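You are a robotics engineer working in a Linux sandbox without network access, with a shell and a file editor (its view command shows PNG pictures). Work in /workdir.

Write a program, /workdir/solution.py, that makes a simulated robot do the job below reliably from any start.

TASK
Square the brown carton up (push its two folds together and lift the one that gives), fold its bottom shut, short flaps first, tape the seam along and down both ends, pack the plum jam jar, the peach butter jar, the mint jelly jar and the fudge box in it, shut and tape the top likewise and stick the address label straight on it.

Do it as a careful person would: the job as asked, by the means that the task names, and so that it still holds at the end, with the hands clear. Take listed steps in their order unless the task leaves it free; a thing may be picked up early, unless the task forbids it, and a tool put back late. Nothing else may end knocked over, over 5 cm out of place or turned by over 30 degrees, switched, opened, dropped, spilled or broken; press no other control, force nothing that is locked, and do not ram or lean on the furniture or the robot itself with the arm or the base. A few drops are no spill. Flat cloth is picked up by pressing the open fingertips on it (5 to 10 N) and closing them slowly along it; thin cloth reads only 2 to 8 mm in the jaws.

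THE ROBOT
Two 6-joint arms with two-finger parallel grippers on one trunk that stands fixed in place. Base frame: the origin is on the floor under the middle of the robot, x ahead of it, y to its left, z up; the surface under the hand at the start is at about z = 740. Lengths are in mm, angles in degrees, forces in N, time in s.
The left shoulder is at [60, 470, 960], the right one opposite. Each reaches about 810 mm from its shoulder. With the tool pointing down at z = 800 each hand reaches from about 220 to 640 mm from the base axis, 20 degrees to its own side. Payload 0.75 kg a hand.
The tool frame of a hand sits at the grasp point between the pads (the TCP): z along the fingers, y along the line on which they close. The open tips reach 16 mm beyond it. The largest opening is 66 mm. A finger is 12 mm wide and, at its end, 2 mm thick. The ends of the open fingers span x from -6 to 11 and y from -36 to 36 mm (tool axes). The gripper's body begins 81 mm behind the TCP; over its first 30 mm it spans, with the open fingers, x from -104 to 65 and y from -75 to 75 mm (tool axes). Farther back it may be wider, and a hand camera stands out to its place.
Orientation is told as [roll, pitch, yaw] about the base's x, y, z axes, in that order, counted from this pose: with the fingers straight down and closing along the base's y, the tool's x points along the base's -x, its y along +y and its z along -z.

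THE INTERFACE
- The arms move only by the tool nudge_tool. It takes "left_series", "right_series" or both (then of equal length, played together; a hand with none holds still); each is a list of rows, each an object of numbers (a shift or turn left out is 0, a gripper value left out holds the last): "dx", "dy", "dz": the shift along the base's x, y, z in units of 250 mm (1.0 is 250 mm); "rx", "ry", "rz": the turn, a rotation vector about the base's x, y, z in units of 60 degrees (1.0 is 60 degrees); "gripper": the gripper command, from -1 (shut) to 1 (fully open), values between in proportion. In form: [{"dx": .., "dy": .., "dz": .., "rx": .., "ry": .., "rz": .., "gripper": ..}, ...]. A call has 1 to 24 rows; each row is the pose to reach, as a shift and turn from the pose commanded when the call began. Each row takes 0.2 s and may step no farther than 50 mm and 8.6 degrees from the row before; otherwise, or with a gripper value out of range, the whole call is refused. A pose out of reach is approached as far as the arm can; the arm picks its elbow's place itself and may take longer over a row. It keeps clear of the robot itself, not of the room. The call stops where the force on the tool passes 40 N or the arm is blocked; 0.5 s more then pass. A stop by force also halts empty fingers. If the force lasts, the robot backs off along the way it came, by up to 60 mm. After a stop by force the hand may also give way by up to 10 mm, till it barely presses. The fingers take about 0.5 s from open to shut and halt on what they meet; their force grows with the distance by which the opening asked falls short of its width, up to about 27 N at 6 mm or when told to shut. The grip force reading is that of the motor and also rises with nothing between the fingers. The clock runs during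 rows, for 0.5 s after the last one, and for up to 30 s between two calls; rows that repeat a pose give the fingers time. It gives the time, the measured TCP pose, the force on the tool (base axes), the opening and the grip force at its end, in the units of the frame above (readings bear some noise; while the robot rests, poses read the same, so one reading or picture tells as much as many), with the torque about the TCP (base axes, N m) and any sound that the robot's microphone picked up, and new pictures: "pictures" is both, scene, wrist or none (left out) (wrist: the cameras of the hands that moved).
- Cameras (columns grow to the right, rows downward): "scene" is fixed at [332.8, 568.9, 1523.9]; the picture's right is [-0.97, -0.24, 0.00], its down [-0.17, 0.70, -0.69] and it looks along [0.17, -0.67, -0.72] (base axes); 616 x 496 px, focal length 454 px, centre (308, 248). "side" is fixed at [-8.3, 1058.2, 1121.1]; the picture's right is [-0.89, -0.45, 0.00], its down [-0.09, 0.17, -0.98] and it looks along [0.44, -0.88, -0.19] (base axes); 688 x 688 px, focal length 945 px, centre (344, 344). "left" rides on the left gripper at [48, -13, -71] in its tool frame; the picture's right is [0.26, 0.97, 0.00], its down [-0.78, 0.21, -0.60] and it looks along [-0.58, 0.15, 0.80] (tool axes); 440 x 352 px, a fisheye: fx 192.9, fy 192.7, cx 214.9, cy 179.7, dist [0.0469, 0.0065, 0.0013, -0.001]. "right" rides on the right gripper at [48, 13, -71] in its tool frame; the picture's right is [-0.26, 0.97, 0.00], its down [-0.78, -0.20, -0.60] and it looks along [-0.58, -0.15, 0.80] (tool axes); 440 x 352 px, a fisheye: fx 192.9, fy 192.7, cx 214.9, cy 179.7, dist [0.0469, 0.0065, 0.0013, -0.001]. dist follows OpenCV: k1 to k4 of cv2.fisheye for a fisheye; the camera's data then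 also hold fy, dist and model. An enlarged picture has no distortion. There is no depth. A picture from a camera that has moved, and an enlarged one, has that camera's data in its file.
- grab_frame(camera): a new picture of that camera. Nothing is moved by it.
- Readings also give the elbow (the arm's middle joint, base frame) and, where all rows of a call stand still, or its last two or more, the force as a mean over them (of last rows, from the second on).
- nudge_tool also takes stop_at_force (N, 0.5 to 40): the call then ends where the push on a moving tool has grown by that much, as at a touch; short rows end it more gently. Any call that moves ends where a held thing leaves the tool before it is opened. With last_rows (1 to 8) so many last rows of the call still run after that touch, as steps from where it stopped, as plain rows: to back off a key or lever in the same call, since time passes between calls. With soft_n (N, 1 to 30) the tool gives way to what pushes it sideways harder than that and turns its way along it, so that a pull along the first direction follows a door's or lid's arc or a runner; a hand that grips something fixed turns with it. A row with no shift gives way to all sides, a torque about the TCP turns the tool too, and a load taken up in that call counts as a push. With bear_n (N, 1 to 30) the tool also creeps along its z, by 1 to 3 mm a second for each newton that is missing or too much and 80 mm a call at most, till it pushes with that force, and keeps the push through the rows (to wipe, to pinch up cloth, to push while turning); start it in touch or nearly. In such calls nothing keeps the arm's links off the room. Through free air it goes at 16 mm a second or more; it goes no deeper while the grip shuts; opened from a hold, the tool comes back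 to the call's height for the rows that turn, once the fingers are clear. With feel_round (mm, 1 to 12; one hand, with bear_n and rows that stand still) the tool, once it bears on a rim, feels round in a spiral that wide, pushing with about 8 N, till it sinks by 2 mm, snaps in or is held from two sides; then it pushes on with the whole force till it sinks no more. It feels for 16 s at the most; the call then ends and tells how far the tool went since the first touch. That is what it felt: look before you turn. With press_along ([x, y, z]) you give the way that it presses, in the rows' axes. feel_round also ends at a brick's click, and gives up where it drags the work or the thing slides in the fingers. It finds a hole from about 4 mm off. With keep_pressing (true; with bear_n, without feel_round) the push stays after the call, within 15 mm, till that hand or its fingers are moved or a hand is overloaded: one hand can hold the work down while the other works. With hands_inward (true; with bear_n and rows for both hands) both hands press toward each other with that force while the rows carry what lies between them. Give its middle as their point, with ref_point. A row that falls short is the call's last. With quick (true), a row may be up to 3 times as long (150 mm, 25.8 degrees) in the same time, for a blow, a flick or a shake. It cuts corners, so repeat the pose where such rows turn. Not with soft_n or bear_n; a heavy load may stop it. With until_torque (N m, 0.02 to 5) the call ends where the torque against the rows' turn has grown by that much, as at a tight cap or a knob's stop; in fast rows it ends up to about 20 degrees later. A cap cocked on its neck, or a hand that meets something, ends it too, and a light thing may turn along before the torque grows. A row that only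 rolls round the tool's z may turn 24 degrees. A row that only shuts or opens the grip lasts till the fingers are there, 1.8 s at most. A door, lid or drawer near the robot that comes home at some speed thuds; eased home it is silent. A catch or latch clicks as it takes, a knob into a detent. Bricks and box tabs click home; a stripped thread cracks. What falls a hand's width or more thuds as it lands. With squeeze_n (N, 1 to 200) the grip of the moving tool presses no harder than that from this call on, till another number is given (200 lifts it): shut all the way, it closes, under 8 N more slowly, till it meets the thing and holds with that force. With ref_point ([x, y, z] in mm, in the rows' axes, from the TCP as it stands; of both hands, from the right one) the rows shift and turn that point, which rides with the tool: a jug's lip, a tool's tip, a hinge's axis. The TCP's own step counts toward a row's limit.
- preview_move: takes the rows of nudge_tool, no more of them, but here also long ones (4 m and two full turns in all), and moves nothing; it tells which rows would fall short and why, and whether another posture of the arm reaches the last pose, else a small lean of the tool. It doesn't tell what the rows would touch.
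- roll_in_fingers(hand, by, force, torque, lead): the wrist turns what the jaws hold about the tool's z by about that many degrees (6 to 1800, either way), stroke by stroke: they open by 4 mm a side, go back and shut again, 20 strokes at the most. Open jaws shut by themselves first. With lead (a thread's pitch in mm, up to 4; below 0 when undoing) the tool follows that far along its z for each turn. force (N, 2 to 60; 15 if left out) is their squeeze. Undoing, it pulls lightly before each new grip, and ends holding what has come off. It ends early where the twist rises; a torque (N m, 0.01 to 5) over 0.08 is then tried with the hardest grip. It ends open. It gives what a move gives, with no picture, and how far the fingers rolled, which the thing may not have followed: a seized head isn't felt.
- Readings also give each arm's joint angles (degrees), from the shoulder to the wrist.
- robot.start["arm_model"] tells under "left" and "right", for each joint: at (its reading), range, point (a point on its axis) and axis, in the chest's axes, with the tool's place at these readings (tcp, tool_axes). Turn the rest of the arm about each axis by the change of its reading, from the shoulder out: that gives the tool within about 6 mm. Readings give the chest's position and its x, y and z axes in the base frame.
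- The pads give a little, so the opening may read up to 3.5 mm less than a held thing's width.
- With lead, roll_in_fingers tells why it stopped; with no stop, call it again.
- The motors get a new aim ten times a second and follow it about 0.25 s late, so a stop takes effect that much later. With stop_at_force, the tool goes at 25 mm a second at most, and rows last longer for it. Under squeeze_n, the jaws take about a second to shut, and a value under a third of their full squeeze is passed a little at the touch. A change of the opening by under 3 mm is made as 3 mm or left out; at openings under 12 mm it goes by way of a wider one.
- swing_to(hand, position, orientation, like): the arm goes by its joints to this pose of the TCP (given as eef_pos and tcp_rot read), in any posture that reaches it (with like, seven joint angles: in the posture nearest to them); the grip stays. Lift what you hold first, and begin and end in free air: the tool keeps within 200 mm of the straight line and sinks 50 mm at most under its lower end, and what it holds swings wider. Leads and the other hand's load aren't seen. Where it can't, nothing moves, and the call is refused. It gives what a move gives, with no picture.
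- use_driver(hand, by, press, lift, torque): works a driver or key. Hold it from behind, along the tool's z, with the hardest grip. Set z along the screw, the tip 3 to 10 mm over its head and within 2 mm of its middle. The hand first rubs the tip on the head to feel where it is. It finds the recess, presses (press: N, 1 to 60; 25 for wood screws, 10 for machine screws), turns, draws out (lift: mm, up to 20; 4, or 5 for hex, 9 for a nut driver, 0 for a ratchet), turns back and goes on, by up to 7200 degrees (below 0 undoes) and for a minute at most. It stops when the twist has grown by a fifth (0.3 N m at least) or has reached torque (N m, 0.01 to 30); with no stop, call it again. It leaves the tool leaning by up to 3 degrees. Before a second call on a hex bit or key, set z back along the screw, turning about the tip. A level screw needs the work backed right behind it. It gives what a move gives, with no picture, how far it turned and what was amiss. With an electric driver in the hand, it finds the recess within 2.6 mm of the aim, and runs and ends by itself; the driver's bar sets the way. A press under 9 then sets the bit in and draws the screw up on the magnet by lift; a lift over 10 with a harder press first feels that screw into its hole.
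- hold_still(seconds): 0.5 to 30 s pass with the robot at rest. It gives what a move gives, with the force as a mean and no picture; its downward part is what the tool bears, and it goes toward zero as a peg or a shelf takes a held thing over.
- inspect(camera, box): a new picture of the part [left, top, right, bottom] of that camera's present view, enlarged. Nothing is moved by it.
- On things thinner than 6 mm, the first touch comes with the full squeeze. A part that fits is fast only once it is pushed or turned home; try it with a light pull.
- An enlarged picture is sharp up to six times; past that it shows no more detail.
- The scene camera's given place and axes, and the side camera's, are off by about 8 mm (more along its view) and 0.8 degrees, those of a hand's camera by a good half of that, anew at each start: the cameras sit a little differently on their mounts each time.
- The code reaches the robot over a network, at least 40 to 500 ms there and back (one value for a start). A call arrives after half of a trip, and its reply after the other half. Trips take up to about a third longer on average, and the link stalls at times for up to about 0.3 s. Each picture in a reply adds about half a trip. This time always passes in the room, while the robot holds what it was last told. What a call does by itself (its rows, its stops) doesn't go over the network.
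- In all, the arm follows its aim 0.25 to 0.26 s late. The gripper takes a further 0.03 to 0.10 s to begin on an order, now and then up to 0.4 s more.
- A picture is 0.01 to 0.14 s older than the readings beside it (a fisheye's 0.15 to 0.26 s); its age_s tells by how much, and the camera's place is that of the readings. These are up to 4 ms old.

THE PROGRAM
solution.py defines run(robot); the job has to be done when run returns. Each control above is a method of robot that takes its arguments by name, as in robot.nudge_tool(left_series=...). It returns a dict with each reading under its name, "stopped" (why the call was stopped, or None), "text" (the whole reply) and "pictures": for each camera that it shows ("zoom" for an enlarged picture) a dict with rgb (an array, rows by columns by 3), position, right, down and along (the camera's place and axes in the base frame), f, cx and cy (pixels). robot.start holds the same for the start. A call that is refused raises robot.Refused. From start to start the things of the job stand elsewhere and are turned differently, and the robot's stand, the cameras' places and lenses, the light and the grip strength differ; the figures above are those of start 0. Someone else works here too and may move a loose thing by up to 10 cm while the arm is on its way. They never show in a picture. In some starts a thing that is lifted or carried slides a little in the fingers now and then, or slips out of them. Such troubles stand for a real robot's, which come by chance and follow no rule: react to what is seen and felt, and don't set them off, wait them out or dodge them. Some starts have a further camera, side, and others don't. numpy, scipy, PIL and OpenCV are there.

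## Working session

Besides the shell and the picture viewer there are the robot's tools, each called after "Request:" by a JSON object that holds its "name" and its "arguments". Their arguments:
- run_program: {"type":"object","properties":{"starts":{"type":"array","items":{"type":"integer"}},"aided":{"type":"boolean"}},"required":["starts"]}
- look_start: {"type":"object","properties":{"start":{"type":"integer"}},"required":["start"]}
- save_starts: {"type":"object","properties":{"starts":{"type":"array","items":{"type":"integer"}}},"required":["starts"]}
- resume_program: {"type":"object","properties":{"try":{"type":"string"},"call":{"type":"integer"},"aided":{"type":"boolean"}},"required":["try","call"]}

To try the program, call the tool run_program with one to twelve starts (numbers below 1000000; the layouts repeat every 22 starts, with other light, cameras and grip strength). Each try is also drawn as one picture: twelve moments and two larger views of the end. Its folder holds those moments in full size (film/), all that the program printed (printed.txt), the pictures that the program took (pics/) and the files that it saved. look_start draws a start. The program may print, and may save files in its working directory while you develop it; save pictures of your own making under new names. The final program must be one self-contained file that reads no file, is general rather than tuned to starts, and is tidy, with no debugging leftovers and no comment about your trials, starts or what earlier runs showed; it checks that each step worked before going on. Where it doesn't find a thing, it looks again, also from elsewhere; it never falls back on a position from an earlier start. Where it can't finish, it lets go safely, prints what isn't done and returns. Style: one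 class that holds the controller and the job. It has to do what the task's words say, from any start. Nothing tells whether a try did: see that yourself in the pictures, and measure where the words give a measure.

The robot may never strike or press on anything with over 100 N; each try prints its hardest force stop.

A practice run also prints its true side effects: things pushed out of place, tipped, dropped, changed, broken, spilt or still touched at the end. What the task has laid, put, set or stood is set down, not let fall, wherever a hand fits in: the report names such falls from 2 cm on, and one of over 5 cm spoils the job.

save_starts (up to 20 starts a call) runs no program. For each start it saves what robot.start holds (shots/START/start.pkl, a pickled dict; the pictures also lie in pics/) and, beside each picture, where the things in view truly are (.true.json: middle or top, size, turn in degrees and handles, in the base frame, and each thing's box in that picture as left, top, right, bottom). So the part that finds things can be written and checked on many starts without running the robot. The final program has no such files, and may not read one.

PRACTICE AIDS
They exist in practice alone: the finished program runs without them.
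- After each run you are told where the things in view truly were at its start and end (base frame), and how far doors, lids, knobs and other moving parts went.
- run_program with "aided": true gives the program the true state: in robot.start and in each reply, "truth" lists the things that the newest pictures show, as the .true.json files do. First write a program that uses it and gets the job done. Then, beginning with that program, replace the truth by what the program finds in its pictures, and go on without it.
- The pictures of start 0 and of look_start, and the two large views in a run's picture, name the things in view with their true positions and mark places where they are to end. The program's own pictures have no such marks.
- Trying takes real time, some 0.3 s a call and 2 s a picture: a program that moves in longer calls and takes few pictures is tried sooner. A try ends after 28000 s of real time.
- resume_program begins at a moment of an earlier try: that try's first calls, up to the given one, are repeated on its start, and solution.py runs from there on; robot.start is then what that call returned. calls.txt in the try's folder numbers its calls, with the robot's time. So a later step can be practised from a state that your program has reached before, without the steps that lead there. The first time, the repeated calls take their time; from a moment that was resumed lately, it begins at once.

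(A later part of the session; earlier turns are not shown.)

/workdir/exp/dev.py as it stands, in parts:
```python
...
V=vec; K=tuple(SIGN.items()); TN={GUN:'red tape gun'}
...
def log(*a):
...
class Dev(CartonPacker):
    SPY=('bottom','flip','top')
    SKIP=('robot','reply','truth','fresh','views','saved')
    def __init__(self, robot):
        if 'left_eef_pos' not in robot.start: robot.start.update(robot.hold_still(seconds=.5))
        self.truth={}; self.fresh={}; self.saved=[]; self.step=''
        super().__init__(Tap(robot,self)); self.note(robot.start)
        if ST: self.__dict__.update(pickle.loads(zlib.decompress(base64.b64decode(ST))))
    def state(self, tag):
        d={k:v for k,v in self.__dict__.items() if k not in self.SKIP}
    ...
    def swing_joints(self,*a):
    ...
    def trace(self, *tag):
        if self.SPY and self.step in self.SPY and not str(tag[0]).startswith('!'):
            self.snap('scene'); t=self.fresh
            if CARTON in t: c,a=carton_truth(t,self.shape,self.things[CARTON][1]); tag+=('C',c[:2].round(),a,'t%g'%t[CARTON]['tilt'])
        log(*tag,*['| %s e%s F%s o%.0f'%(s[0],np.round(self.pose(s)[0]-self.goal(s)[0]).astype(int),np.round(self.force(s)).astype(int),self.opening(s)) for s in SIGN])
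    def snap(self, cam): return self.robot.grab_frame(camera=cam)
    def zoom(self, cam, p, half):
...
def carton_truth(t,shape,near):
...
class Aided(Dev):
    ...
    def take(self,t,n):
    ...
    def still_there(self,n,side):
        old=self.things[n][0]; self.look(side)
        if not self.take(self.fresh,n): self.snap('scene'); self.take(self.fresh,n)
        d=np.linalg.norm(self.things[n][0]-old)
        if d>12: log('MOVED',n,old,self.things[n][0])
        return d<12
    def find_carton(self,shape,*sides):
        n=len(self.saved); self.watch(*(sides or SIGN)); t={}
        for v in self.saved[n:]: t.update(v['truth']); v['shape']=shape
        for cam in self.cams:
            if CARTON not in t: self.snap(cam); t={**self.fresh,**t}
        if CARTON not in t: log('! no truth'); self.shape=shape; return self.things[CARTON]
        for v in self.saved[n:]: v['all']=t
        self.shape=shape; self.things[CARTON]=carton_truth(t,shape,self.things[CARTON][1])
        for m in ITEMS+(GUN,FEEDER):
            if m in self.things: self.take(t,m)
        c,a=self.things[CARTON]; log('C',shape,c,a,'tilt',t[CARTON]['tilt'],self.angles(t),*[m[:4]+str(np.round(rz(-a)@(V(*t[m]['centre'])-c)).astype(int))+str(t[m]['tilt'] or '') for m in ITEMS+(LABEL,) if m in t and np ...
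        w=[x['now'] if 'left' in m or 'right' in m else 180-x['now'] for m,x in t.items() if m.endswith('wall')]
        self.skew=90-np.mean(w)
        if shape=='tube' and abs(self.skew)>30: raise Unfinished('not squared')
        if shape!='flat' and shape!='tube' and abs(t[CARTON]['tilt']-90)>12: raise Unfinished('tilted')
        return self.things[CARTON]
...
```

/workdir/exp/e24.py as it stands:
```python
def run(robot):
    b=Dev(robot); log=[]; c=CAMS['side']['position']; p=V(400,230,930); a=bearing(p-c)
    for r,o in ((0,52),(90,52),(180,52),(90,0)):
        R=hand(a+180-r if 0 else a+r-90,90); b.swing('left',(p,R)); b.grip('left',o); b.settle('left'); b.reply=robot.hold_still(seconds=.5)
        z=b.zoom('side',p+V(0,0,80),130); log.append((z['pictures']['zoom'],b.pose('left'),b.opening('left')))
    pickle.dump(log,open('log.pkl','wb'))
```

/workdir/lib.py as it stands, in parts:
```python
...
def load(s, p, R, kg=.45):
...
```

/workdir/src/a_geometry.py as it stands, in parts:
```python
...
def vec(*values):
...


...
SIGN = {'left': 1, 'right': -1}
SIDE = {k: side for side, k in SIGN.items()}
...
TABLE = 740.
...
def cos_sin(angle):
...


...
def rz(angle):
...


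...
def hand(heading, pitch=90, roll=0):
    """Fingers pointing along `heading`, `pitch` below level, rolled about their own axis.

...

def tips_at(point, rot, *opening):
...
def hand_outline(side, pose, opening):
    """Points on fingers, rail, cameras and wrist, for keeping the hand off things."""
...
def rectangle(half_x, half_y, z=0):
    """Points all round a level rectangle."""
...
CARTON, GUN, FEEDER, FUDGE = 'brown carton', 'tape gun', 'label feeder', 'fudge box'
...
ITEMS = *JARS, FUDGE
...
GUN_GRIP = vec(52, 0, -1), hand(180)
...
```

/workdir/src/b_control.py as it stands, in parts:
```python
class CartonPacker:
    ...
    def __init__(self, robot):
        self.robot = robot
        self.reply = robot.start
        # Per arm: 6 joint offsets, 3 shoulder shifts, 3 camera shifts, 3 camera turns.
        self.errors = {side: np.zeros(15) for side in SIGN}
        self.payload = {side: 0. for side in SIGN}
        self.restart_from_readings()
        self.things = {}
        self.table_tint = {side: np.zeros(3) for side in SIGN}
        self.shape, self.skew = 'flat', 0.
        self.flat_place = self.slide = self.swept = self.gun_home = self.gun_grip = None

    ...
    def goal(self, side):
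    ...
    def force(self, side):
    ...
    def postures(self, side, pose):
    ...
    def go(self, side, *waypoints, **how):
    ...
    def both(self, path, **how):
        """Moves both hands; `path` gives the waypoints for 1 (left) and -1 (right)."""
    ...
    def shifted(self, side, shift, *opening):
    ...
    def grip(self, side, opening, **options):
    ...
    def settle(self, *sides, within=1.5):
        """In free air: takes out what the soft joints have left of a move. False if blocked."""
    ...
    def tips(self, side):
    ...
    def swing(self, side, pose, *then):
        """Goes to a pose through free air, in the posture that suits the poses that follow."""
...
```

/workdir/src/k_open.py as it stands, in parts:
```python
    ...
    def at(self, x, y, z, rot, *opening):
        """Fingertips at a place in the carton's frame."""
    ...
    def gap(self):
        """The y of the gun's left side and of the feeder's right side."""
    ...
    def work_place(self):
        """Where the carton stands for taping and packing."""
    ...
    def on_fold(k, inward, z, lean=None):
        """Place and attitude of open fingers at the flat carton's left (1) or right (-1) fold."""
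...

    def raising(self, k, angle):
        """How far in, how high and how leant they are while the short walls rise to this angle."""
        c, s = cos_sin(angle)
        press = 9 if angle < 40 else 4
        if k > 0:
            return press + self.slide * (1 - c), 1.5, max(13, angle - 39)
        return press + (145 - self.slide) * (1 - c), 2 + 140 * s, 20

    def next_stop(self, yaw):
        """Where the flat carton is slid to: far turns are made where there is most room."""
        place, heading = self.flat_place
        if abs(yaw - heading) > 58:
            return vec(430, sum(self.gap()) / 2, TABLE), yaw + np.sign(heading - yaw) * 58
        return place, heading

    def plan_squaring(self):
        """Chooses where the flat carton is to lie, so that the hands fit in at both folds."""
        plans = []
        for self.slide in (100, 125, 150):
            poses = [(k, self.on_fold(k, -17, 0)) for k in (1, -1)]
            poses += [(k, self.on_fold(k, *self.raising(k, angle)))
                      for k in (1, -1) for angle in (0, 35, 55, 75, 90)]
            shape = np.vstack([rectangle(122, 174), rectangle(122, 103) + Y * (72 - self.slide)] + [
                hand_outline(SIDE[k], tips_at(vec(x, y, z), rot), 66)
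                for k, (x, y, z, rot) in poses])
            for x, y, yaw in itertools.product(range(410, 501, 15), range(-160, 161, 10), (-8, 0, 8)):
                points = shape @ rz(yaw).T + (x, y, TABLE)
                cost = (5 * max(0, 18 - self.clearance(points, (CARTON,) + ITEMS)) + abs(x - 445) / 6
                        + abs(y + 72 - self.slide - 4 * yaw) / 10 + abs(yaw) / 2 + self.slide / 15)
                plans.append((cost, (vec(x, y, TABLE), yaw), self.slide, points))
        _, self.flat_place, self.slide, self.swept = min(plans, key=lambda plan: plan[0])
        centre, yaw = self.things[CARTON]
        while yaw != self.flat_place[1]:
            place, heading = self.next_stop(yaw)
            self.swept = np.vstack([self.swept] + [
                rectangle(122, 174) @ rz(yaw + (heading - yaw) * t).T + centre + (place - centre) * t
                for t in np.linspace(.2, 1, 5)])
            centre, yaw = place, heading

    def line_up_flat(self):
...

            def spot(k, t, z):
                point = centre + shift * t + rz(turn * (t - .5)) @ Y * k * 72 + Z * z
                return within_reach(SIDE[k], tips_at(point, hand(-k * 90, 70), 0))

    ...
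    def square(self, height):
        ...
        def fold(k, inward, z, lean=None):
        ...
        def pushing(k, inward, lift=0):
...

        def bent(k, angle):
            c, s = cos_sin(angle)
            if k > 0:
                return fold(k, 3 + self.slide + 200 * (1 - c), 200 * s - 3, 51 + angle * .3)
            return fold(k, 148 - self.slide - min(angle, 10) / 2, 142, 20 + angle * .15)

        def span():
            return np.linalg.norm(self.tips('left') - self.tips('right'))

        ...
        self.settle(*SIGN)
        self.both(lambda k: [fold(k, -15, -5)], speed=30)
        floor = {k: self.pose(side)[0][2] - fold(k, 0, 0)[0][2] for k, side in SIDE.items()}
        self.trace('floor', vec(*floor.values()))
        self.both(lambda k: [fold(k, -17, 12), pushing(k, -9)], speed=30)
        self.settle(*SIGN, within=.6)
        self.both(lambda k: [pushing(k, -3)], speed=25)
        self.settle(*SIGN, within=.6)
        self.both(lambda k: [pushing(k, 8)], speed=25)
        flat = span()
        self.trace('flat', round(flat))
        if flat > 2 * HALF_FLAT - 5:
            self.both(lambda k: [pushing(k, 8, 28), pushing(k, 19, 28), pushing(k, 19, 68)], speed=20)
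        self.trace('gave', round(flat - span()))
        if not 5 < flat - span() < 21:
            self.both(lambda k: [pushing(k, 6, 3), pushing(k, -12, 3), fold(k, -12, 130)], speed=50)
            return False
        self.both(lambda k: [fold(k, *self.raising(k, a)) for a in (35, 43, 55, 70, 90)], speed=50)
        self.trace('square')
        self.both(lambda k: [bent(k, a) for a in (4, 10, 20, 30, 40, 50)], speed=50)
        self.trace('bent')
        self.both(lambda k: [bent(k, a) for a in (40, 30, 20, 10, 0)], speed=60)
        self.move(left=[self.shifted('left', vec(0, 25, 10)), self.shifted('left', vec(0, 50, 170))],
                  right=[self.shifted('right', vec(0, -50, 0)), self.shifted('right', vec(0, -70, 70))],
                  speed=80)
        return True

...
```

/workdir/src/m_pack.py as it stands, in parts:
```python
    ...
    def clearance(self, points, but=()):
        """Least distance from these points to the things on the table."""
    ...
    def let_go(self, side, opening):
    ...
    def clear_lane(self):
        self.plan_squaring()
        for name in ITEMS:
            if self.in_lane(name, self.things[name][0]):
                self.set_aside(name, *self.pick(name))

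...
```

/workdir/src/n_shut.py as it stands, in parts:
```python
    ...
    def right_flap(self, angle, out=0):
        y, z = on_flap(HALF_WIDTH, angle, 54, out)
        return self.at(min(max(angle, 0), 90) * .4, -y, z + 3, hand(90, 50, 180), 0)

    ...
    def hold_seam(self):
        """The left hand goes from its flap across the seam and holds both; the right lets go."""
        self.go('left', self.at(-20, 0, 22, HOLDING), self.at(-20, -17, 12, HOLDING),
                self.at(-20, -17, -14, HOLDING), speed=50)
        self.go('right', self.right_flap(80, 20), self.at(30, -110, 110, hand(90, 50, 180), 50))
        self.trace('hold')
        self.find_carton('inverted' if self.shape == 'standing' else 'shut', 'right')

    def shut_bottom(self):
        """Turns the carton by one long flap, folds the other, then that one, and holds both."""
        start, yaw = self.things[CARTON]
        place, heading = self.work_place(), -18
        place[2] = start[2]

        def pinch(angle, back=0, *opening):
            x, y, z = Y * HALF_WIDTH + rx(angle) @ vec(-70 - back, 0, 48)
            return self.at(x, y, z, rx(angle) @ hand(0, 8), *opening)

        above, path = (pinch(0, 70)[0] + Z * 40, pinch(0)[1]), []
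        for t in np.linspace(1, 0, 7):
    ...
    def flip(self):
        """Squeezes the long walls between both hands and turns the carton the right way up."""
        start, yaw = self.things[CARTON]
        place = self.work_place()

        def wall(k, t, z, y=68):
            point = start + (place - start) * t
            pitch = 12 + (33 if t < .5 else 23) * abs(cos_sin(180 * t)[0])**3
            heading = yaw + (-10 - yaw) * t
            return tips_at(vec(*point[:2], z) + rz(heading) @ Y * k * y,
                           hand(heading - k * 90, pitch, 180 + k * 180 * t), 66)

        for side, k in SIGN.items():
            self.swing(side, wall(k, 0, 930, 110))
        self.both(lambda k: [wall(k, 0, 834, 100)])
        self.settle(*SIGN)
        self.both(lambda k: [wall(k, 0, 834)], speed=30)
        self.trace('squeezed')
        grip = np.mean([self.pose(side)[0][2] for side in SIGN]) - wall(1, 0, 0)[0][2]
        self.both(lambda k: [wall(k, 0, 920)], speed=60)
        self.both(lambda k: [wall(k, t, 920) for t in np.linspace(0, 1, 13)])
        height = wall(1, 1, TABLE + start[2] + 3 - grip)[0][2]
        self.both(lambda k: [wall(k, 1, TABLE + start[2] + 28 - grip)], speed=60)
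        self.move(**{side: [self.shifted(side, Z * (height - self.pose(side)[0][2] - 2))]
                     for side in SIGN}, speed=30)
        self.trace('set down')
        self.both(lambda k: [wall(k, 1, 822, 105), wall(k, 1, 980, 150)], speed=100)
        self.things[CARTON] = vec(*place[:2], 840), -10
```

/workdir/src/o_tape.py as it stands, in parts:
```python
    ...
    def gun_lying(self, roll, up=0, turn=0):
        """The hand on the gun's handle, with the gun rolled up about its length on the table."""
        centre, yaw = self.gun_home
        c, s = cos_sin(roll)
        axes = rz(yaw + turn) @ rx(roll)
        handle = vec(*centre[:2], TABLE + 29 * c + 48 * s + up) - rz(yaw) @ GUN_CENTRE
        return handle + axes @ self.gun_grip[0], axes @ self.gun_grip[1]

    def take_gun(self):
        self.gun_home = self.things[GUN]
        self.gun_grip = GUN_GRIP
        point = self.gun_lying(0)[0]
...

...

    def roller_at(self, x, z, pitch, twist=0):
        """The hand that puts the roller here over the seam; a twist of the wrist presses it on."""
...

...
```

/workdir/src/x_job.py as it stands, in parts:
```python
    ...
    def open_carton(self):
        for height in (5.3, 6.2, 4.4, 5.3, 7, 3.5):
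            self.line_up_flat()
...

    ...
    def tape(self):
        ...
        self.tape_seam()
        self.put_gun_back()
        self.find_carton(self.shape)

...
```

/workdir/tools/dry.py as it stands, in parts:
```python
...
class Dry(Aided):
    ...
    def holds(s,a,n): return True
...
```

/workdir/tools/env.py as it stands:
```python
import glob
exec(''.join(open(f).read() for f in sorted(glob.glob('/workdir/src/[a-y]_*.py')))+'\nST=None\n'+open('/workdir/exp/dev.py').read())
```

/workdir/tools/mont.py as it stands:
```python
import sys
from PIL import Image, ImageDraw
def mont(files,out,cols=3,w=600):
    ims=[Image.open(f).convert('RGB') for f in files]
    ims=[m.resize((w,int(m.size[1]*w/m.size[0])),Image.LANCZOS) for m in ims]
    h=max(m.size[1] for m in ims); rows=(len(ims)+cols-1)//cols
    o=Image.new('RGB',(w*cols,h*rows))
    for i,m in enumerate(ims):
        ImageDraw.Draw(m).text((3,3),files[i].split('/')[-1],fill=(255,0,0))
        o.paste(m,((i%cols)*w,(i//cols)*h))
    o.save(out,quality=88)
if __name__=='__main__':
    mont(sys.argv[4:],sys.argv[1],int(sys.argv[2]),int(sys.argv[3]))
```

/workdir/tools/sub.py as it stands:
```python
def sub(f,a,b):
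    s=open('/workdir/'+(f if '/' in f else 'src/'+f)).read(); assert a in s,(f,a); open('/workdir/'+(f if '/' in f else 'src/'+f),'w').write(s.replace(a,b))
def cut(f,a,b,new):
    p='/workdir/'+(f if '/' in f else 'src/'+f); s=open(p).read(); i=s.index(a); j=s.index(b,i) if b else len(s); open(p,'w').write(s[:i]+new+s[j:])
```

View /workdir/view/a.jpg

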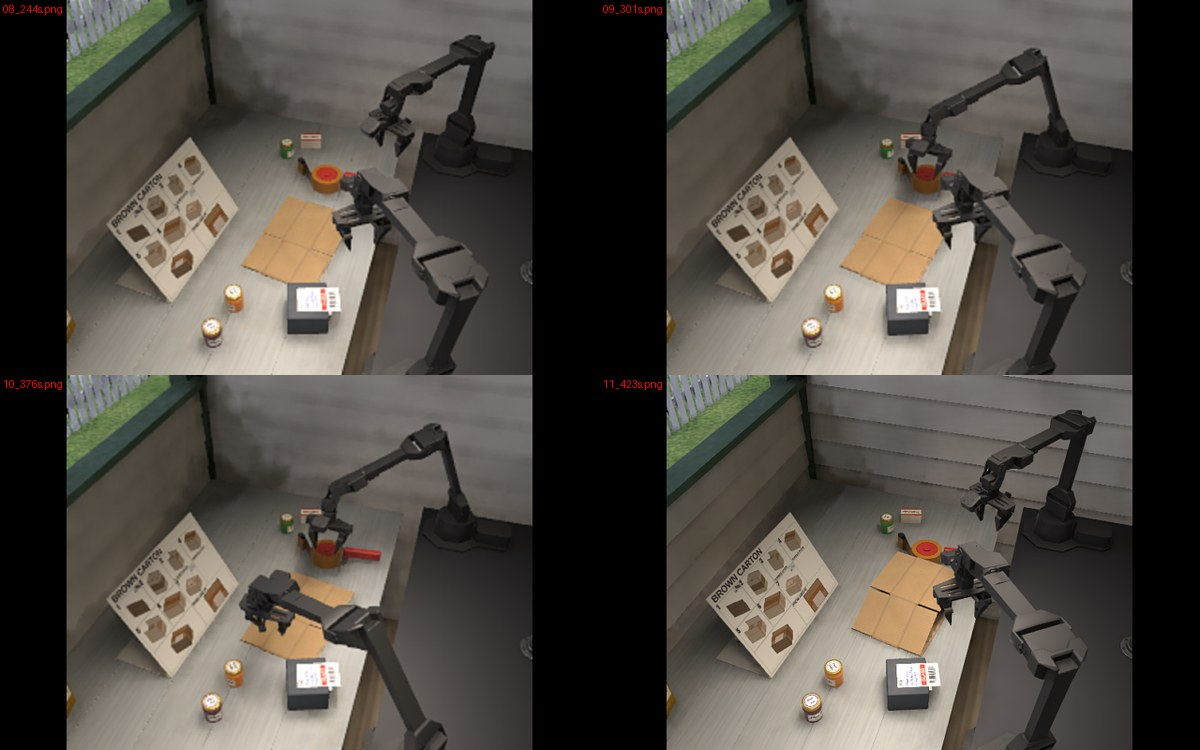

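```bash
cd /workdir
cat > /tmp/e.py <<'EOF'
exec(open('/workdir/tools/sub.py').read())
cut('k_open.py','    def raising(','    def next_stop','')
cut('k_open.py','    def plan_squaring','            def spot(','''    def fold_room(self, centre, yaw):
        """How clear of gun and feeder the flat carton is, with a hand beside each fold."""
        shape = np.vstack([rectangle(122, 174)] + [
            hand_outline(side, tips_at(vec(x, y, z), rot), 66)
            for side, k in SIGN.items() for x, y, z, rot in [self.on_fold(k, -12, 0)]])
        return self.clearance(shape @ rz(yaw).T + centre, (CARTON,) + ITEMS)

    def plan_squaring(self):
        """Chooses where the flat carton is to lie, and notes what it sweeps on its way there."""
        self.flat_place = min(
            ((vec(x, y, TABLE), yaw) for x, y, yaw in itertools.product(
                range(375, 511, 15), range(-120, 161, 8), range(-20, 21, 5))),
            key=lambda place: (5 * max(0, 22 - self.fold_room(*place)) + abs(place[0][0] - 450) / 6
                               + abs(place[0][1]) / 10 + abs(place[1]) / 2))
        centre, yaw = self.things[CARTON]
        self.swept = rectangle(122, 215) @ rz(self.flat_place[1]).T + self.flat_place[0]
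        while True:
            place, heading = self.next_stop(yaw)
            self.swept = np.vstack([self.swept] + [
                rectangle(122, 174) @ rz(yaw + (heading - yaw) * t).T + centre + (place - centre) * t
                for t in np.linspace(.2, 1, 5)])
            centre, yaw = place, heading
            if yaw == self.flat_place[1]:
                return

    def line_up_flat(self):
        """Slides the flat carton, under both hands, to where its folds can be got at."""
        for _ in range(8):
            centre, yaw = self.find_carton('flat')
            place, heading = self.next_stop(yaw)
            shift, turn = place - centre, heading - yaw
            self.trace('room', round(self.fold_room(centre, yaw)), place, heading)
            if (abs(turn) < 7 and np.linalg.norm(shift) < 20
                    and self.fold_room(centre, yaw) > min(12, self.fold_room(place, heading) - 5)):
                return

''')
cut('k_open.py','        def bent(','        def span','''        def raised(k, angle, z=3):
            c, s = cos_sin(angle)
            if k > 0:
                return fold(k, 6, z, max(13, angle - 39))
            return fold(k, 9 + 145 * (1 - c), 2 + 140 * s, 20)

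        def bent(k, angle):
            c, s = cos_sin(angle)
            if k > 0:
                return fold(k, 6 + 200 * (1 - c), 3 + 200 * s, 51 + angle * .3)
            return fold(k, 154 - min(angle, 10) / 2, 142, 20 + angle * .15)

''')
sub('k_open.py',"""        self.both(lambda k: [pushing(k, 8)], speed=25)
        flat = span()""","""        self.both(lambda k: [pushing(k, 0), pushing(k, 7, 4)], speed=25)
        flat = span()""")
cut('k_open.py',"        self.both(lambda k: [fold(k, *self.raising(k, a))","        self.trace('square')",'''        self.both(lambda k: [raised(k, angle, .3) for angle in (38, 47, 56)], speed=50)
        self.trace('56')
        self.both(lambda k: [raised(k, 57)])
        low, high = self.gap()
        self.things[CARTON] = vec(450, np.clip(0, low + 145, high - 240) - 72, TABLE), 0
        self.both(lambda k: [raised(k, 57)], speed=50, turn=15)
        self.trace('57')
        self.both(lambda k: [raised(k, angle) for angle in (68, 79, 90)], speed=50)
''')
sub('k_open.py',"""        self.both(lambda k: [bent(k, a) for a in (4, 10, 20, 30, 40, 50)], speed=50)
""","""        self.both(lambda k: [bent(k, a) for a in (4, 10, 20)], speed=50)
        self.trace('half')
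        self.both(lambda k: [bent(k, a) for a in (30, 40, 50)], speed=50)
""")
sub('b_control.py','self.flat_place = self.slide = self.swept','self.flat_place = self.swept')
sub('x_job.py','(5.3, 6.2, 4.4, 5.3, 7, 3.5)','(5.5, 6.5, 4.5, 7.3, 5.5, 3.5)')
sub('exp/dev.py',"'t%g'%t[CARTON]['tilt'])","'t%g'%t[CARTON]['tilt'])\n            if self.step=='open': tag+=tuple('w%.0f'%(180-x['now'] if 'back' in n else x['now']) for n,x in t.items() if n.endswith('wall'))[:1]")
sub('exp/dev.py',"SPY=('bottom'","SPY=('open','bottom'")
sub('exp/dev.py',"self.snap('scene'); t=self.fresh\n","self.zoom('scene',V(*self.things[CARTON][0][:2],830),260); t=self.fresh\n")
sub('exp/dev.py',"not str(tag[0]).startswith('!')","not str(tag[0]).startswith(('!','room','floor','dragged'))")
EOF
python3 /tmp/e.py && sed -n 30,80p tools/dry.py
```

```text
        for x in w:
            x='%s/%s:%s'%(s.where(),a[0],x)
            if x not in s.notes: s.notes.append(x)
    def setq(s,a,q): s.aim[a]=q; s.reply[a+'_joint angles']=np.insert(q,2,0)
    def move(s,speed=150.,turn=35.,hold=0,options=None,**paths):
        rows=CartonPacker.plan_rows(s,paths,max(speed,100),35)
        for r in rows:
            for a in paths: s.check(a,r[a][0]); s.setq(a,r[a][0])
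        return True
    def swing_joints(s,a,q): s.check(a,q); s.setq(a,q); return True
    def look(s,a): pass
    def calibrate(s,v): pass
    def holds(s,a,n): return True
    def still_there(s,n,a): return True
    def measure_gun(s): s.gun_grip=V(44,0,-3),ry(-6)@RG
    def trace(s,*t):
        if t[0] in('aside','label'): s.notes.append(' '.join(str(x)[:14] for x in t))
        if t[0]=='picked' and any(t[2][1:]): s.notes.append('awkward '+t[1][:4])
    def tape_report(s,l): pass
    def find_carton(s,shape,*sides):
        s.watch(*(sides or SIGN)); s.shape=shape; c,a=s.things[CARTON]; lo,hi=s.gap()
        if shape=='flat':
            s.nflat+=1
            if s.nflat>1: c,a=s.next_stop(a)
        if shape=='tube': c=c+rz(a)@Y*(72-s.slide); s.skew=12; s.notes.append('%s %d'%(s.flat_place,s.slide))
        if shape not in('flat','tube'): c=V(*c[:2],840 if shape in('open','shut') else 911)
        s.things[CARTON]=c,a; return c,a
for n in map(int,sys.argv[1:] or range(22)):
    b=Dry(n)
    try:
        for _,f in b.steps(): f()
    except Unfinished as e: b.notes.append(repr(e))
    print(n,'gap %d'%(b.gap()[1]-b.gap()[0]),'; '.join(b.notes))
```

```bash
cd /workdir && cat > /tmp/e.py <<'EOF'
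exec(open('/workdir/tools/sub.py').read())
sub('tools/dry.py',"c=c+rz(a)@Y*(72-s.slide); s.skew=12; s.notes.append('%s %d'%(s.flat_place,s.slide))","s.skew=12; c=c+rz(a)@Y*72; s.notes.append('%s %d room %.0f tube %d'%(s.flat_place[0][:2],s.flat_place[1],s.fold_room(*s.flat_place),c[1]))")
sub('tools/dry.py',"    def holds(","    def tips(s,a):\n        s.nt=getattr(s,'nt',0)+1; return V(0,SIGN[a]*(175 if s.nt<3 else 170),0)\n    def holds(")
EOF
python3 /tmp/e.py; time python3 tools/dry.py 2>&1 | sed 's/awkward [a-z]*; //g; s/aside [a-z ]*\[[-0-9. ]*; //g' | cut -c1-230
```

```text
0 gap 415 square/r:hit tape  L733; square/r:hit tape  L736; [405.   0.] 15 room 6 tube -22; tape_seam/r:singular; put_in/r:limit5; label -80
1 gap 518 [405. -24.] 0 room 23 tube 0; tape_seam/r:singular; label -70
2 gap 518 [450.  40.] -20 room 22 tube 0; tape_seam/r:singular; label -70
3 gap 527 [450. 112.] -10 room 23 tube 0; tape_seam/r:singular; take_label/l:platform; label -80; take_label/l:base; stick_label/l:base
4 gap 524 square/l:hit label L763; [450. -32.] -20 room 24 tube -14; tape_seam/r:singular; label -70
5 gap 518 [405. 120.] 0 room 22 tube 47; tape_seam/r:singular; label -70
6 gap 518 [450. 104.] -15 room 23 tube 0; tape_seam/r:singular; label -80
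7 gap 518 [450.   8.] -15 room 23 tube 0; tape_seam/r:singular; label -80
8 gap 452 [375.  56.] 5 room 17 tube 0; tape_seam/r:singular; label -70
9 gap 488 [390. -16.] 0 room 24 tube -18; tape_seam/r:singular; label -70
10 gap 517 [450. 104.] -15 room 23 tube 0; tape_seam/r:singular; put_in/r:limit5; label -70
11 gap 422 [435.   0.] -20 room 6 tube -25; tape_seam/r:singular; label -80; take_label/l:base; stick_label/l:base; stick_label/l:hit label L1222
12 gap 543 [450. -48.] 0 room 22 tube 0; tape_seam/r:singular; label -70
13 gap 518 square/l:hit plum  L733; square/l:hit plum  L749; [450. 104.] -15 room 23 tube 0; tape_seam/r:singular; put_in/l:limit4; put_in/l:far; label -80
14 gap 427 line_up_flat/l:hit label L695; line_up_flat/l:hit label L696; line_up_flat/l:hit label L698; line_up_flat/l:hit label L699; square/l:hit label L744; square/r:far; square/l:hit label L754; [375. 160.] 20 room 24 tube -60
15 gap 526 [450. -72.] -10 room 27 tube -61; tape_seam/l:hit label L1155; take_label/l:platform; label -80; take_label/l:base; stick_label/l:base; stick_label/l:hit label L1222
16 gap 570 [450.   8.] -10 room 23 tube 0; tape_seam/r:singular; label -70
17 gap 513 [450. -32.] -20 room 23 tube -17; tape_seam/r:singular; label -70
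18 gap 462 line_up_flat/l:hit label L696; line_up_flat/l:hit label L698; line_up_flat/l:hit label L699; square/l:hit label L754; [450. 128.] -5 room 27 tube -125; label -70
19 gap 493 [435.  80.] -20 room 22 tube 0; tape_seam/r:singular; label -70
20 gap 428 square/r:hit tape  L731; square/r:hit tape  L733; square/r:hit tape  L736; square/r:hit tape  L738; square/l:hit label L754; [510.   0.] -10 room 6 tube -9; tape_seam/r:singular; label -70
21 gap 518 [450. 104.] -15 room 23 tube 0; tape_seam/r:singular; label -80
real	0m46.629s
user	0m46.448s
sys	0m0.188s
```

```bash
cd /workdir && cat > /tmp/e.py <<'EOF'
exec(open('/workdir/tools/sub.py').read())
sub('k_open.py',"shape = np.vstack([rectangle(122, 174)] + [","shape = np.vstack([rectangle(122, 174), rectangle(70, 110)] + [")
sub('k_open.py',"5 * max(0, 22 - self.fold_room(*place))","5 * max(0, 15 - self.fold_room(*place))")
sub('k_open.py',"range(-120, 161, 8), range(-20, 21, 5)","range(-120, 161, 8), range(-15, 16, 5)")
sub('k_open.py',"min(12, self.fold_room(place, heading) - 5)","min(9, self.fold_room(place, heading) - 4)")
sub('k_open.py',"self.swept = rectangle(122, 215) @","self.swept = rectangle(122, 240) @")
cut('o_tape.py','    def take_gun','    def roller_at','''    def grip_gun(self):
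        self.gun_grip = GUN_GRIP
        point = self.gun_lying(0)[0]
        rot = self.gun_lying(10)[1]
        self.swing_joints('right', self.postures('right', (point - rot[:, 2] * 130, rot))[1])
        self.go('right', (point - rot[:, 2] * 50, rot, 50))
        self.settle('right')
        self.go('right', (point, rot), speed=60)
        self.grip('right', 0)

    def leave_gun(self):
        self.let_go('right', 60)
        self.shift('right', -130 * self.goal('right')[1][:, 2])

    def widen_gap(self):
        """Slides the gun aside for the time being, where it leaves too little room to work in."""
        low, high = self.gap()
        centre, yaw = self.gun_home = self.things[GUN]
        side = rectangle(154, 62, 20) @ rz(yaw).T + (*centre[:2], TABLE)
        shift = 0
        while (high - low + shift < 480
               and self.clearance(side - Y * (shift + 5), (CARTON, GUN)) > 18):
            shift += 5
        if shift > 25:
            self.grip_gun()
            self.shift('right', -Y * shift, speed=40)
            self.things[GUN] = centre - Y * shift, yaw
            self.leave_gun()
            self.still_there(GUN, 'right')

    def take_gun(self):
        self.grip_gun()
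        self.payload['right'] = .45
        self.go('right', *[self.gun_lying(roll) for roll in (10, 20, 30, 40)], self.gun_lying(55, 30),
                self.gun_lying(75, 90, -10), self.gun_lying(90, 200, -25), turn=20)

    def put_gun_back(self):
        self.go('right', self.gun_lying(90, 280, -25), self.gun_lying(90, 200, -25),
                self.gun_lying(75, 90, -10), self.gun_lying(55, 30), turn=20)
        self.settle('right')
        self.go('right', *[self.gun_lying(roll) for roll in (40, 30, 20, 10)], turn=20, speed=40)
        self.leave_gun()

''')
sub('o_tape.py',"        centre, yaw = self.gun_home\n        c, s","        centre, yaw = self.things[GUN]\n        c, s")
sub('m_pack.py',"        self.plan_squaring()\n","        self.widen_gap()\n        self.plan_squaring()\n")
sub('x_job.py',"        self.put_gun_back()\n","        if self.shape == 'shut':\n            self.things[GUN] = self.gun_home\n        self.put_gun_back()\n")
sub('exp/dev.py',"        for m in ITEMS+(GUN,FEEDER):\n            if m in self.things: self.take(t,m)","        for m in ITEMS:\n            if m in self.things: self.take(t,m)")
sub('exp/dev.py',"d=np.linalg.norm(self.things[n][0]-old)","d=np.linalg.norm((self.things[n][0]-old)[:2])")
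EOF
python3 /tmp/e.py; time python3 tools/dry.py 2>&1 | sed 's/awkward [a-z]*; //g; s/aside [a-z ]*\[[-0-9. ]*; //g; s/tape_seam.r:singular/TS/; s/; label -[0-9]*//' | cut -c1-200
```

```text
0 gap 415 widen_gap/r:hit tape  L1132; let_go/r:hit tape  L891; [390. -16.] 0 room 15 tube -22; TS
1 gap 518 [435. -16.] 0 room 15 tube 0; TS
2 gap 518 [420.  24.] -15 room 16 tube 0; TS
3 gap 527 [450. 104.] -10 room 22 tube 0; TS; take_label/l:platform; take_label/l:base; stick_label/l:base
4 gap 524 square/l:hit label L763; [450. -48.] -15 room 15 tube -14; TS
5 gap 518 [420. 128.] 0 room 17 tube 47; TS
6 gap 518 [450. 104.] -10 room 19 tube 0; TS
7 gap 518 [450.   0.] -10 room 18 tube 0; TS
8 gap 452 widen_gap/r:hit tape  L1132; let_go/r:hit tape  L891; [390.  24.] 0 room 15 tube 0; TS
9 gap 488 [405. -16.] 0 room 18 tube -18; TS
10 gap 517 [450. 104.] -10 room 15 tube 0; TS; put_in/r:limit5
11 gap 422 widen_gap/r:hit tape  L1132; let_go/r:hit tape  L891; [450. -24.] -15 room 16 tube -25; TS; take_label/l:base; stick_label/l:base; stick_label/l:hit label L1243
12 gap 543 [450. -40.] 0 room 15 tube 0; TS
13 gap 518 [450. 104.] -10 room 19 tube 0; TS
14 gap 427 widen_gap/r:hit tape  L1132; let_go/r:hit tape  L891; line_up_flat/l:hit label L695; [450. -48.] -10 room 17 tube -60; tape_seam/l:hit label L1176; take_label/l:base; take_label/l:platform;
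15 gap 526 [465. -56.] 0 room 15 tube -61; tape_seam/l:hit label L1176; take_label/l:platform; take_label/l:base; stick_label/l:base; stick_label/l:hit label L1243
16 gap 570 [450.  40.] 0 room 18 tube 0; TS
17 gap 513 [465. -32.] -15 room 22 tube -17; TS
18 gap 462 [375. -96.] 0 room 17 tube -125
19 gap 493 [465.  96.] -15 room 14 tube 0; TS
20 gap 428 widen_gap/r:hit tape  L1132; let_go/r:hit tape  L891; [375. -16.] 5 room 15 tube -9; TS
21 gap 518 [450. 104.] -10 room 19 tube 0; TS
real	0m46.016s
user	0m45.648s
sys	0m0.238s
```

```bash
cd /workdir && tail -1 runs/070_start2/log.txt | cut -c150-; tail -8 runs/070_start2/calls.txt; python3 tools/mont.py view/a.jpg 2 560 $(ls runs/070_start2/pics/*.png | tail -4)
```

```text
se is no ['flip:1080', 'move:1302', 'move:330', 'was_stopped:341']
267 401.3 s nudge_tool
268 406.7 s nudge_tool
269 409.9 s nudge_tool
270 411.7 s nudge_tool
271 412.8 s nudge_tool
272 412.9 s grab_frame
273 413.0 s grab_frame
274 413.1 s grab_frame
```

View /workdir/view/a.jpg

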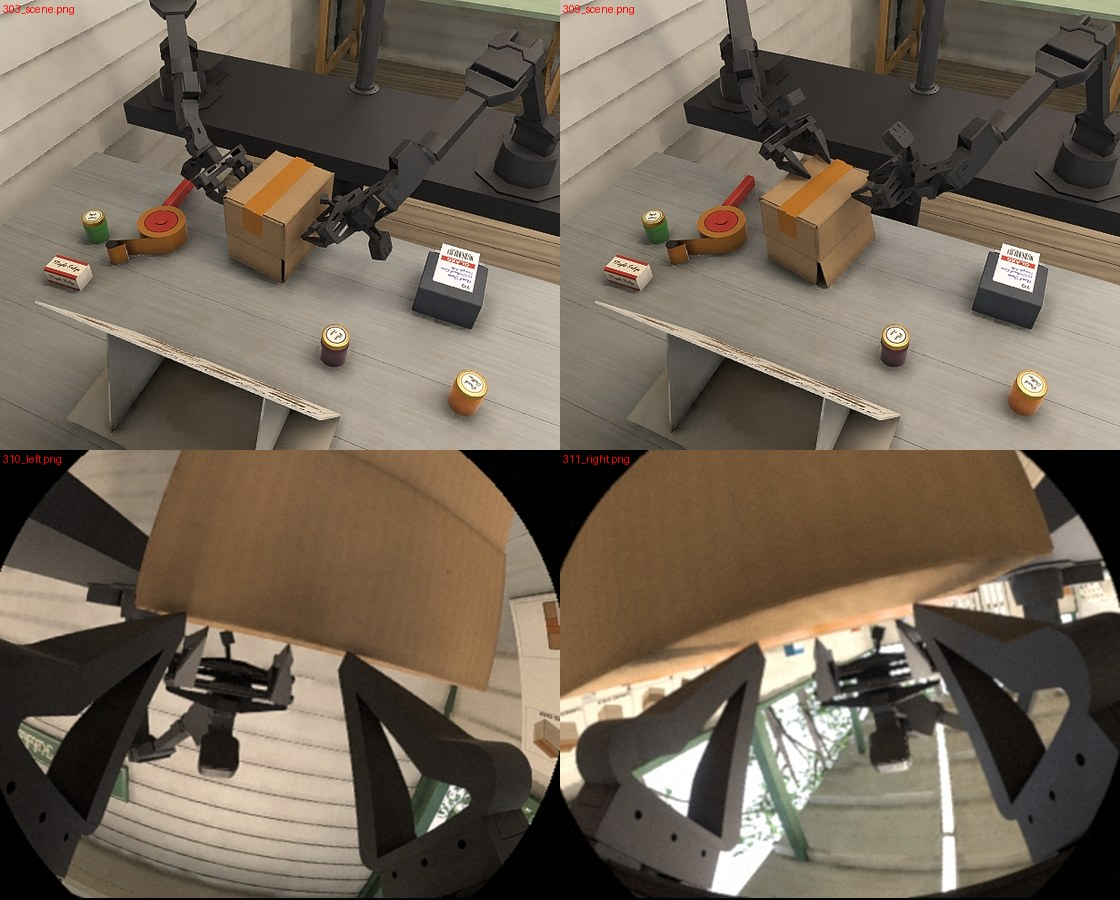

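```bash
cd /workdir && cat > /tmp/e.py <<'EOF'
exec(open('/workdir/tools/sub.py').read())
sub('n_shut.py',"return self.at(min(max(angle, 0), 90) * .4, -y, z + 3, hand(90, 50, 180), 0)","return self.at(-62, -y, z + 3, hand(90, 50, 180), 0)")
sub('n_shut.py',"self.at(30, -110, 110, hand(90, 50, 180), 50)","self.at(-62, -120, 100, hand(90, 50, 180), 50)")
sub('n_shut.py',"self.work_place(), -18","self.work_place(), -14")
sub('n_shut.py',"""        self.both(lambda k: [wall(k, t, 920) for t in np.linspace(0, 1, 13)])
""","""        self.trace('up')
        for t in np.linspace(0, 1, 13)[1:]:
            self.both(lambda k: [wall(k, t, 920)])
            self.trace(round(t, 2))
""")
EOF
python3 /tmp/e.py; ./mk Aided flip flip 70 2 tape1
```

```text
resume /workdir/runs/070_start2 258
```

Request:
{"name": "resume_program", "arguments": {"try": "070_start2", "call": 258, "aided": true}}

```text
start 2: the program ran to its end; ended at 419 s after 36 calls; force stops 1, the hardest at 40 N; side effects: parcel left is still touched; parcel front bottom is still touched; picture: runs/071_start2/film.png
truly, at the start (base frame, mm): brown carton middle [465.0, 82.0, 742.0], turned -90.0 degrees; plum jam jar middle [665.0, 209.0, 773.0], turned -21.0 degrees; brown carton inside top [423.0, 82.0, 816.0], turned -90.0 degrees; peach butter jar middle [664.0, 446.0, 773.0], turned -117.0 degrees; mint jelly jar middle [583.0, -393.0, 773.0], turned -55.0 degrees; fudge box middle [712.0, -365.0, 760.0], turned 94.0 degrees; address label middle [415.0, 380.0, 815.0], turned -90.0 degrees; brown carton left bottom flap middle [384.0, 110.0, 748.0], turned to 0.0 degrees (shut 90.0, open 0.0); label feeder middle [441.0, 380.0, 777.0], turned -90.0 degrees; brown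 carton left wall middle [465.0, 110.0, 748.0], turned to 2.0 degrees (shut 90.0, open 0.0); brown carton front bottom flap middle [380.0, 82.0, 742.0], turned to 0.0 degrees (shut 90.0, open 0.0); brown carton left top flap middle [546.0, 110.0, 748.0], turned to 0.0 degrees (shut 90.0, open 0.0); brown carton front top flap middle [550.0, 82.0, 742.0], turned to 0.0 degrees (shut 90.0, open 0.0); brown carton back bottom flap middle [380.0, -62.0, 751.0], turned to 0.0 degrees (shut 90.0, open 0.0); brown carton back wall middle [465.0, -62.0, 751.0], turned to 178.0 degrees (shut 90.0, open 0.0); brown carton right bottom flap middle [384.0, -90.0, 744.0], turned to -0.0 degrees (shut 90.0, open 0.0)
truly, at the end (base frame, mm): brown carton middle [469.0, -98.0, 861.0], turned 0.0 degrees; plum jam jar middle [665.0, 209.0, 773.0], turned -21.0 degrees; brown carton inside top [469.0, -24.0, 904.0], turned 0.0 degrees; peach butter jar middle [664.0, 446.0, 773.0], turned -117.0 degrees; mint jelly jar middle [583.0, -393.0, 773.0], turned -55.0 degrees; fudge box middle [712.0, -365.0, 760.0], turned 94.0 degrees; address label middle [415.0, 380.0, 815.0], turned -90.0 degrees; brown carton left bottom flap middle [406.0, -25.0, 906.0], turned to 89.9 degrees (shut 90.0, open 0.0); brown carton back wall middle [473.0, 50.0, 861.0], turned to 91.8 degrees (shut 90.0, open 0.0); brown carton front bottom flap middle [469.0, -61.0, 909.0], turned to 90.2 degrees (shut 90.0, open 0.0); brown carton left wall middle [369.0, -24.0, 861.0], turned to 88.2 degrees (shut 90.0, open 0.0); brown carton back bottom flap middle [473.0, 13.0, 910.0], turned to 90.1 degrees (shut 90.0, open 0.0); brown carton back top flap middle [473.0, 49.0, 776.0], turned to 1.9 degrees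 (shut 90.0, open 0.0); brown carton left top flap middle [369.0, -24.0, 780.0], turned to -0.1 degrees (shut 90.0, open 0.0); brown carton right bottom flap middle [536.0, -23.0, 906.0], turned to 89.9 degrees (shut 90.0, open 0.0); brown carton front top flap middle [469.0, -99.0, 776.0], turned to -0.5 degrees (shut 90.0, open 0.0)
truly, parts that move: brown carton left bottom flap turns from 90 (shut) to 0 (open) degrees: 0 at the start, -1.4 to 166.6 on the way, 89.9 at the end; brown carton left wall turns from 90 (shut) to 0 (open) degrees: 2 at the start, 2 to 135 on the way, 88.2 at the end; brown carton front bottom flap turns from 90 (shut) to 0 (open) degrees: 0 at the start, 0 to 90.3 on the way, 90.2 at the end; brown carton left top flap turns from 90 (shut) to 0 (open) degrees: 0 at the start, -0.1 to 0 on the way, -0.1 at the end; brown carton front top flap turns from 90 (shut) to 0 (open) degrees: 0 at the start, -1.4 to 2.8 on the way, -0.5 at the end; brown carton back bottom flap turns from 90 (shut) to 0 (open) degrees: 0 at the start, 0 to 90.1 on the way, 90.1 at the end; brown carton back wall turns from 90 (shut) to 0 (open) degrees: 178 at the start, 45 to 178 on the way, 91.8 at the end; brown carton right bottom flap turns from 90 (shut) to 0 (open) degrees: -0 at the start, -0 to 156.2 on the way, 89.9 at the end
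FAILED in flip Bumped('stopped in row 2 (right hand): the force on the tool passed its limit at 40 N (the readings are from after the s
```

```bash
cd /workdir && ./lg 71 2; ./pv 71 4 330 1 8
```

```text
== flip 390
squeezed C [431. -3.] -9.0 t90 | l e[11 16 -7] F[-2 18 1] o66 | r e[7 -13 -7] F[-6 -19 1] o66
up C [432. -5.] -10.0 t93 | l e[13 17 -11] F[2 14 -5] o66 | r e[7 -12 -7] F[-4 -15 -2] o66
0.08 C [434. -11.] -9.0 t90 | l e[1 -1 -1] F[4 -2 1] o66 | r e[1 0 0] F[4 3 -1] o66
0.17 C [434. -12.] -9.0 t90 | l e[2 -1 0] F[0 0 2] o66 | r e[1 2 6] F[0 1 6] o66
0.25 C [436. -9.] -9.0 t90 | l e[3 0 -1] F[0 0 1] o66 | r e[-1 5 14] F[-4 0 13] o66
0.33 C [442. -8.] -7.0 t90 | l e[3 1 0] F[0 3 3] o66 | r e[3 4 19] F[-5 -3 16] o64
0.42 C [447. -8.] -5.0 t90 | l e[4 2 1] F[0 2 3] o66 | r e[4 3 22] F[-4 -2 17] o64
0.5 C [453. -9.] -5.0 t90 | l e[4 3 1] F[-1 8 3] o66 | r e[4 3 22] F[-6 -5 18] o63
0.58 C [458. -11.] -5.0 t90 | l e[3 3 -3] F[4 2 -1] o66 | r e[1 4 24] F[-2 -2 12] o64
0.67 C [463. -13.] -5.0 t90 | l e[2 2 -6] F[4 0 -3] o66 | r e[-1 5 23] F[-2 0 11] o64
0.75 C [468. -14.] -2.0 t89 | l e[2 1 -4] F[0 1 -3] o66 | r e[1 4 19] F[-3 -1 6] o65
0.83 C [471. -17.] -2.0 t88 | l e[1 0 -3] F[-1 1 -3] o66 | r e[0 4 13] F[-3 0 4] o65
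0.92 C [471. -19.] -2.0 t87 | l e[2 1 -3] F[-1 1 -3] o66 | r e[3 1 5] F[0 -1 -1] o66
1.0 C [469. -26.] 0.0 t90 | l e[1 0 -3] F[1 1 -2] o66 | r e[1 0 0] F[0 -1 -2] o66
FAILED Bumped('stopped in row 2 (right hand): the force on the tool passed its limit at 40 N (the readings are from after the stop); the commanded pose is no ['flip:1094'
```

View /workdir/view/a.jpg

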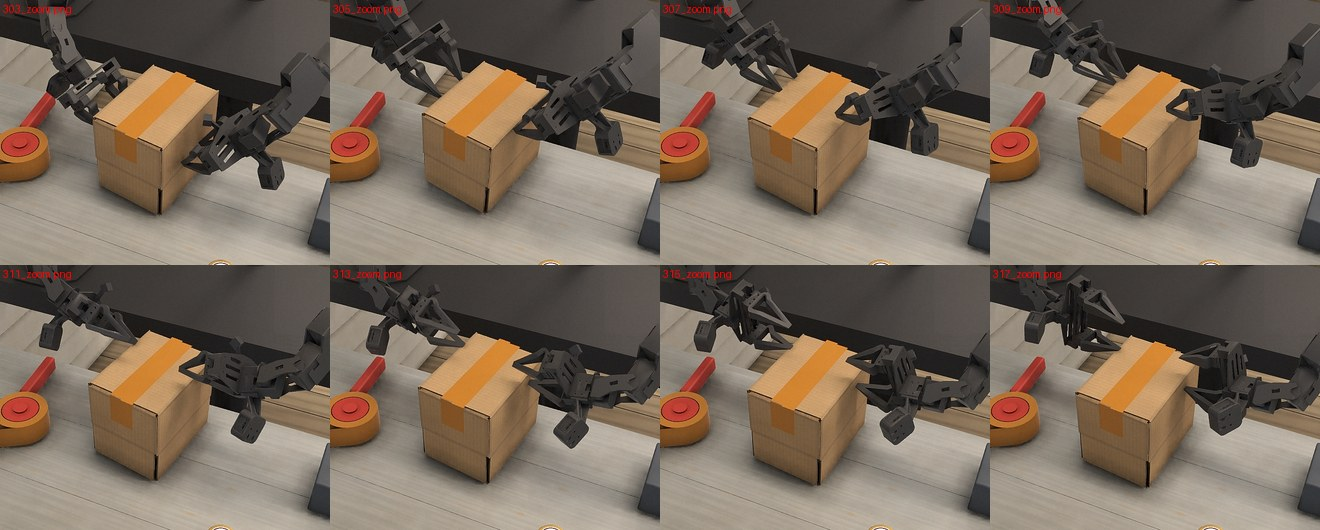

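```bash
cd /workdir && grep -l "flip" exp/e2*.py; grep -A22 "def flip" exp/e25.py exp/e24.py exp/e23.py -h | tail -24 | cut -c1-200; grep -i "squee\|lift\|up " runs/057*/printed.txt | head -8 | cut -c1-170
```

```text
exp/e23.py
exp/e25.py
exp/e26.py
    b.snap('scene'); T=28
    for name,s,ex in (('plum jam jar','left',1),('peach butter jar','left',-1),('mint jelly jar','right',-1)):
        k=SIGN[s]; j=V(*b.truth[name]['centre']); h=bearing(j-SHOULDER[s]); R=hand(h,90-T); g=j+V(0,0,17)-R[:,2]*8; f=rz(h)@X
        b.swing(s,(g-f*60+V(0,0,130),R)); b.go(s,(g-f*50,R,66)); b.settle(s); b.go(s,(g,R),speed=60); b.show('at',[s]); b.grip(s,0)
        b.shift(s,V(0,0,20)); b.zoom('scene',j,80); b.show('lift',[s]); print(b.fresh[name]['centre'],b.fresh[name]['tilt'])
        c,az=upright(b)
        def S(x,y,z,d): R=hand(az-k*(90-d),90-T); return c+rz(az)@V(x,-k*y,798+z)-R[:,2]*8,R
        b.go(s,(g-f*70+V(0,0,190),R),S(0,25,185,0)); b.go(s,S(0,25,120,0),speed=80); b.settle(s); b.go(s,S(ex*5,25,30,ex*5),speed=60); b.show('in',[s])
--
def flip(k,c,az,a,tilt,y=76,r0=0,d=1):
    return tips_at(c+rz(az)@V(0,k*y,0),hand(az-k*90,tilt,r0+k*d*a))
def way(k,r0,d,sq=66):
    c0=C-V(0,0,65); c1=V(430,0,808); hi=V(435,0,935)
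    return [flip(k,c0,AZ,0,20,110,r0,d),flip(k,c0,AZ,0,20,sq,r0,d),flip(k,hi,AZ,0,10,sq,r0,d)]+[flip(k,hi,AZ-a/30,a,10*abs(cos_sin(a)[0])**3,sq,r0,d) for a in range(15,181,15)]+[flip(k,c1+V(0,0,15),-2
def run(robot):
    b=Dev(robot); b.swing('left',(V(380,330,1080),DOWN))
    b.go('right',roll(90,300,-25),roll(90,200,-25),roll(75,90,-10),roll(55,30),turn=20); b.settle('right'); b.go('right',*[roll(r) for r in (40,30,20,10)],turn=20,speed=40); b.show()
    b.grip('right',60); b.shift('right',-130*b.goal('right')[1][:,2]); b.snap('scene'); print(b.fresh['red tape gun']); b.state('back')
    ws={s:way(k,0,-1) for s,k in K}
    for s,k in K:
        p,R=ws[s][0]; b.swing(s,(p+V(0,0,80),R)); b.go(s,(p,R,66)); b.settle(s)
    def mv(i,j,**k): b.move(**{s:ws[s][i:j] for s in SIGN},**k); b.show(j); b.zoom('scene',V(440,0,870),220); b.joints_truth()
    mv(1,2,speed=30); mv(2,3,speed=60); mv(3,9); mv(9,15); mv(15,17,speed=50)
    b.move(**{s:[b.shifted(s,rz(-23)@V(0,k*60,0)),b.shifted(s,rz(-23)@V(0,k*90,120))] for s,k in K}); b.zoom('scene',V(440,0,870),220); b.joints_truth(); b.state('up')
lift l [658 212 800] e[ -4 1 -17] F[ 3 0 -4] o51.1
lift l [658 450 806] e[ -3 4 -11] F[ 2 1 -4] o50.8
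lift r [ 579 -394 813] e[-1 -1 -4] F[-1 0 -5] o50.8
```

```bash
cd /workdir && cat > exp/s2.py <<'EOF'
def run(robot):
    b=Aided(robot); first=True
    for pitch,roll,y in [(45,180,74),(45,180,68),(38,180,70),(30,180,70),(20,180,68),(45,0,66),(35,0,66),(25,0,66),(55,0,66)]:
        def wall(k,z,y=y): return b.at(0,k*y,z-911,hand(-k*90,pitch,roll),66)
        if first!=roll+5:
            if first is not True: b.both(lambda k:[b.shifted(SIDE[k],V(0,k*30,120))])
            for s,k in K: b.swing(s,wall(k,960,120)[:2])
        first=roll+5
        b.both(lambda k:[wall(k,850,100)]); b.settle(*SIGN); b.both(lambda k:[wall(k,850)],speed=30); z0=[b.tips(s)[2] for s in SIGN]
        b.both(lambda k:[wall(k,880)],speed=60); b.snap('scene'); t=b.fresh; z=np.mean([t[n]['centre'][2] for n in t if n.endswith('wall')])
        log(pitch,roll,y,'rise',V(*[b.tips(s)[2] for s in SIGN])-z0,'carton',round(z-860),'span',round(np.linalg.norm(b.tips('left')-b.tips('right'))),b.force('left').round(),b.force('right').round())
        b.both(lambda k:[wall(k,880-(z-860)-3),wall(k,880-(z-860),100)],speed=40); b.snap('scene')
        if CARTON in b.fresh: b.things[CARTON]=carton_truth(b.fresh,'inverted',-9)
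EOF
./mk exp/s2.py x x 70 2 tape1
```

```text
resume /workdir/runs/070_start2 258
```

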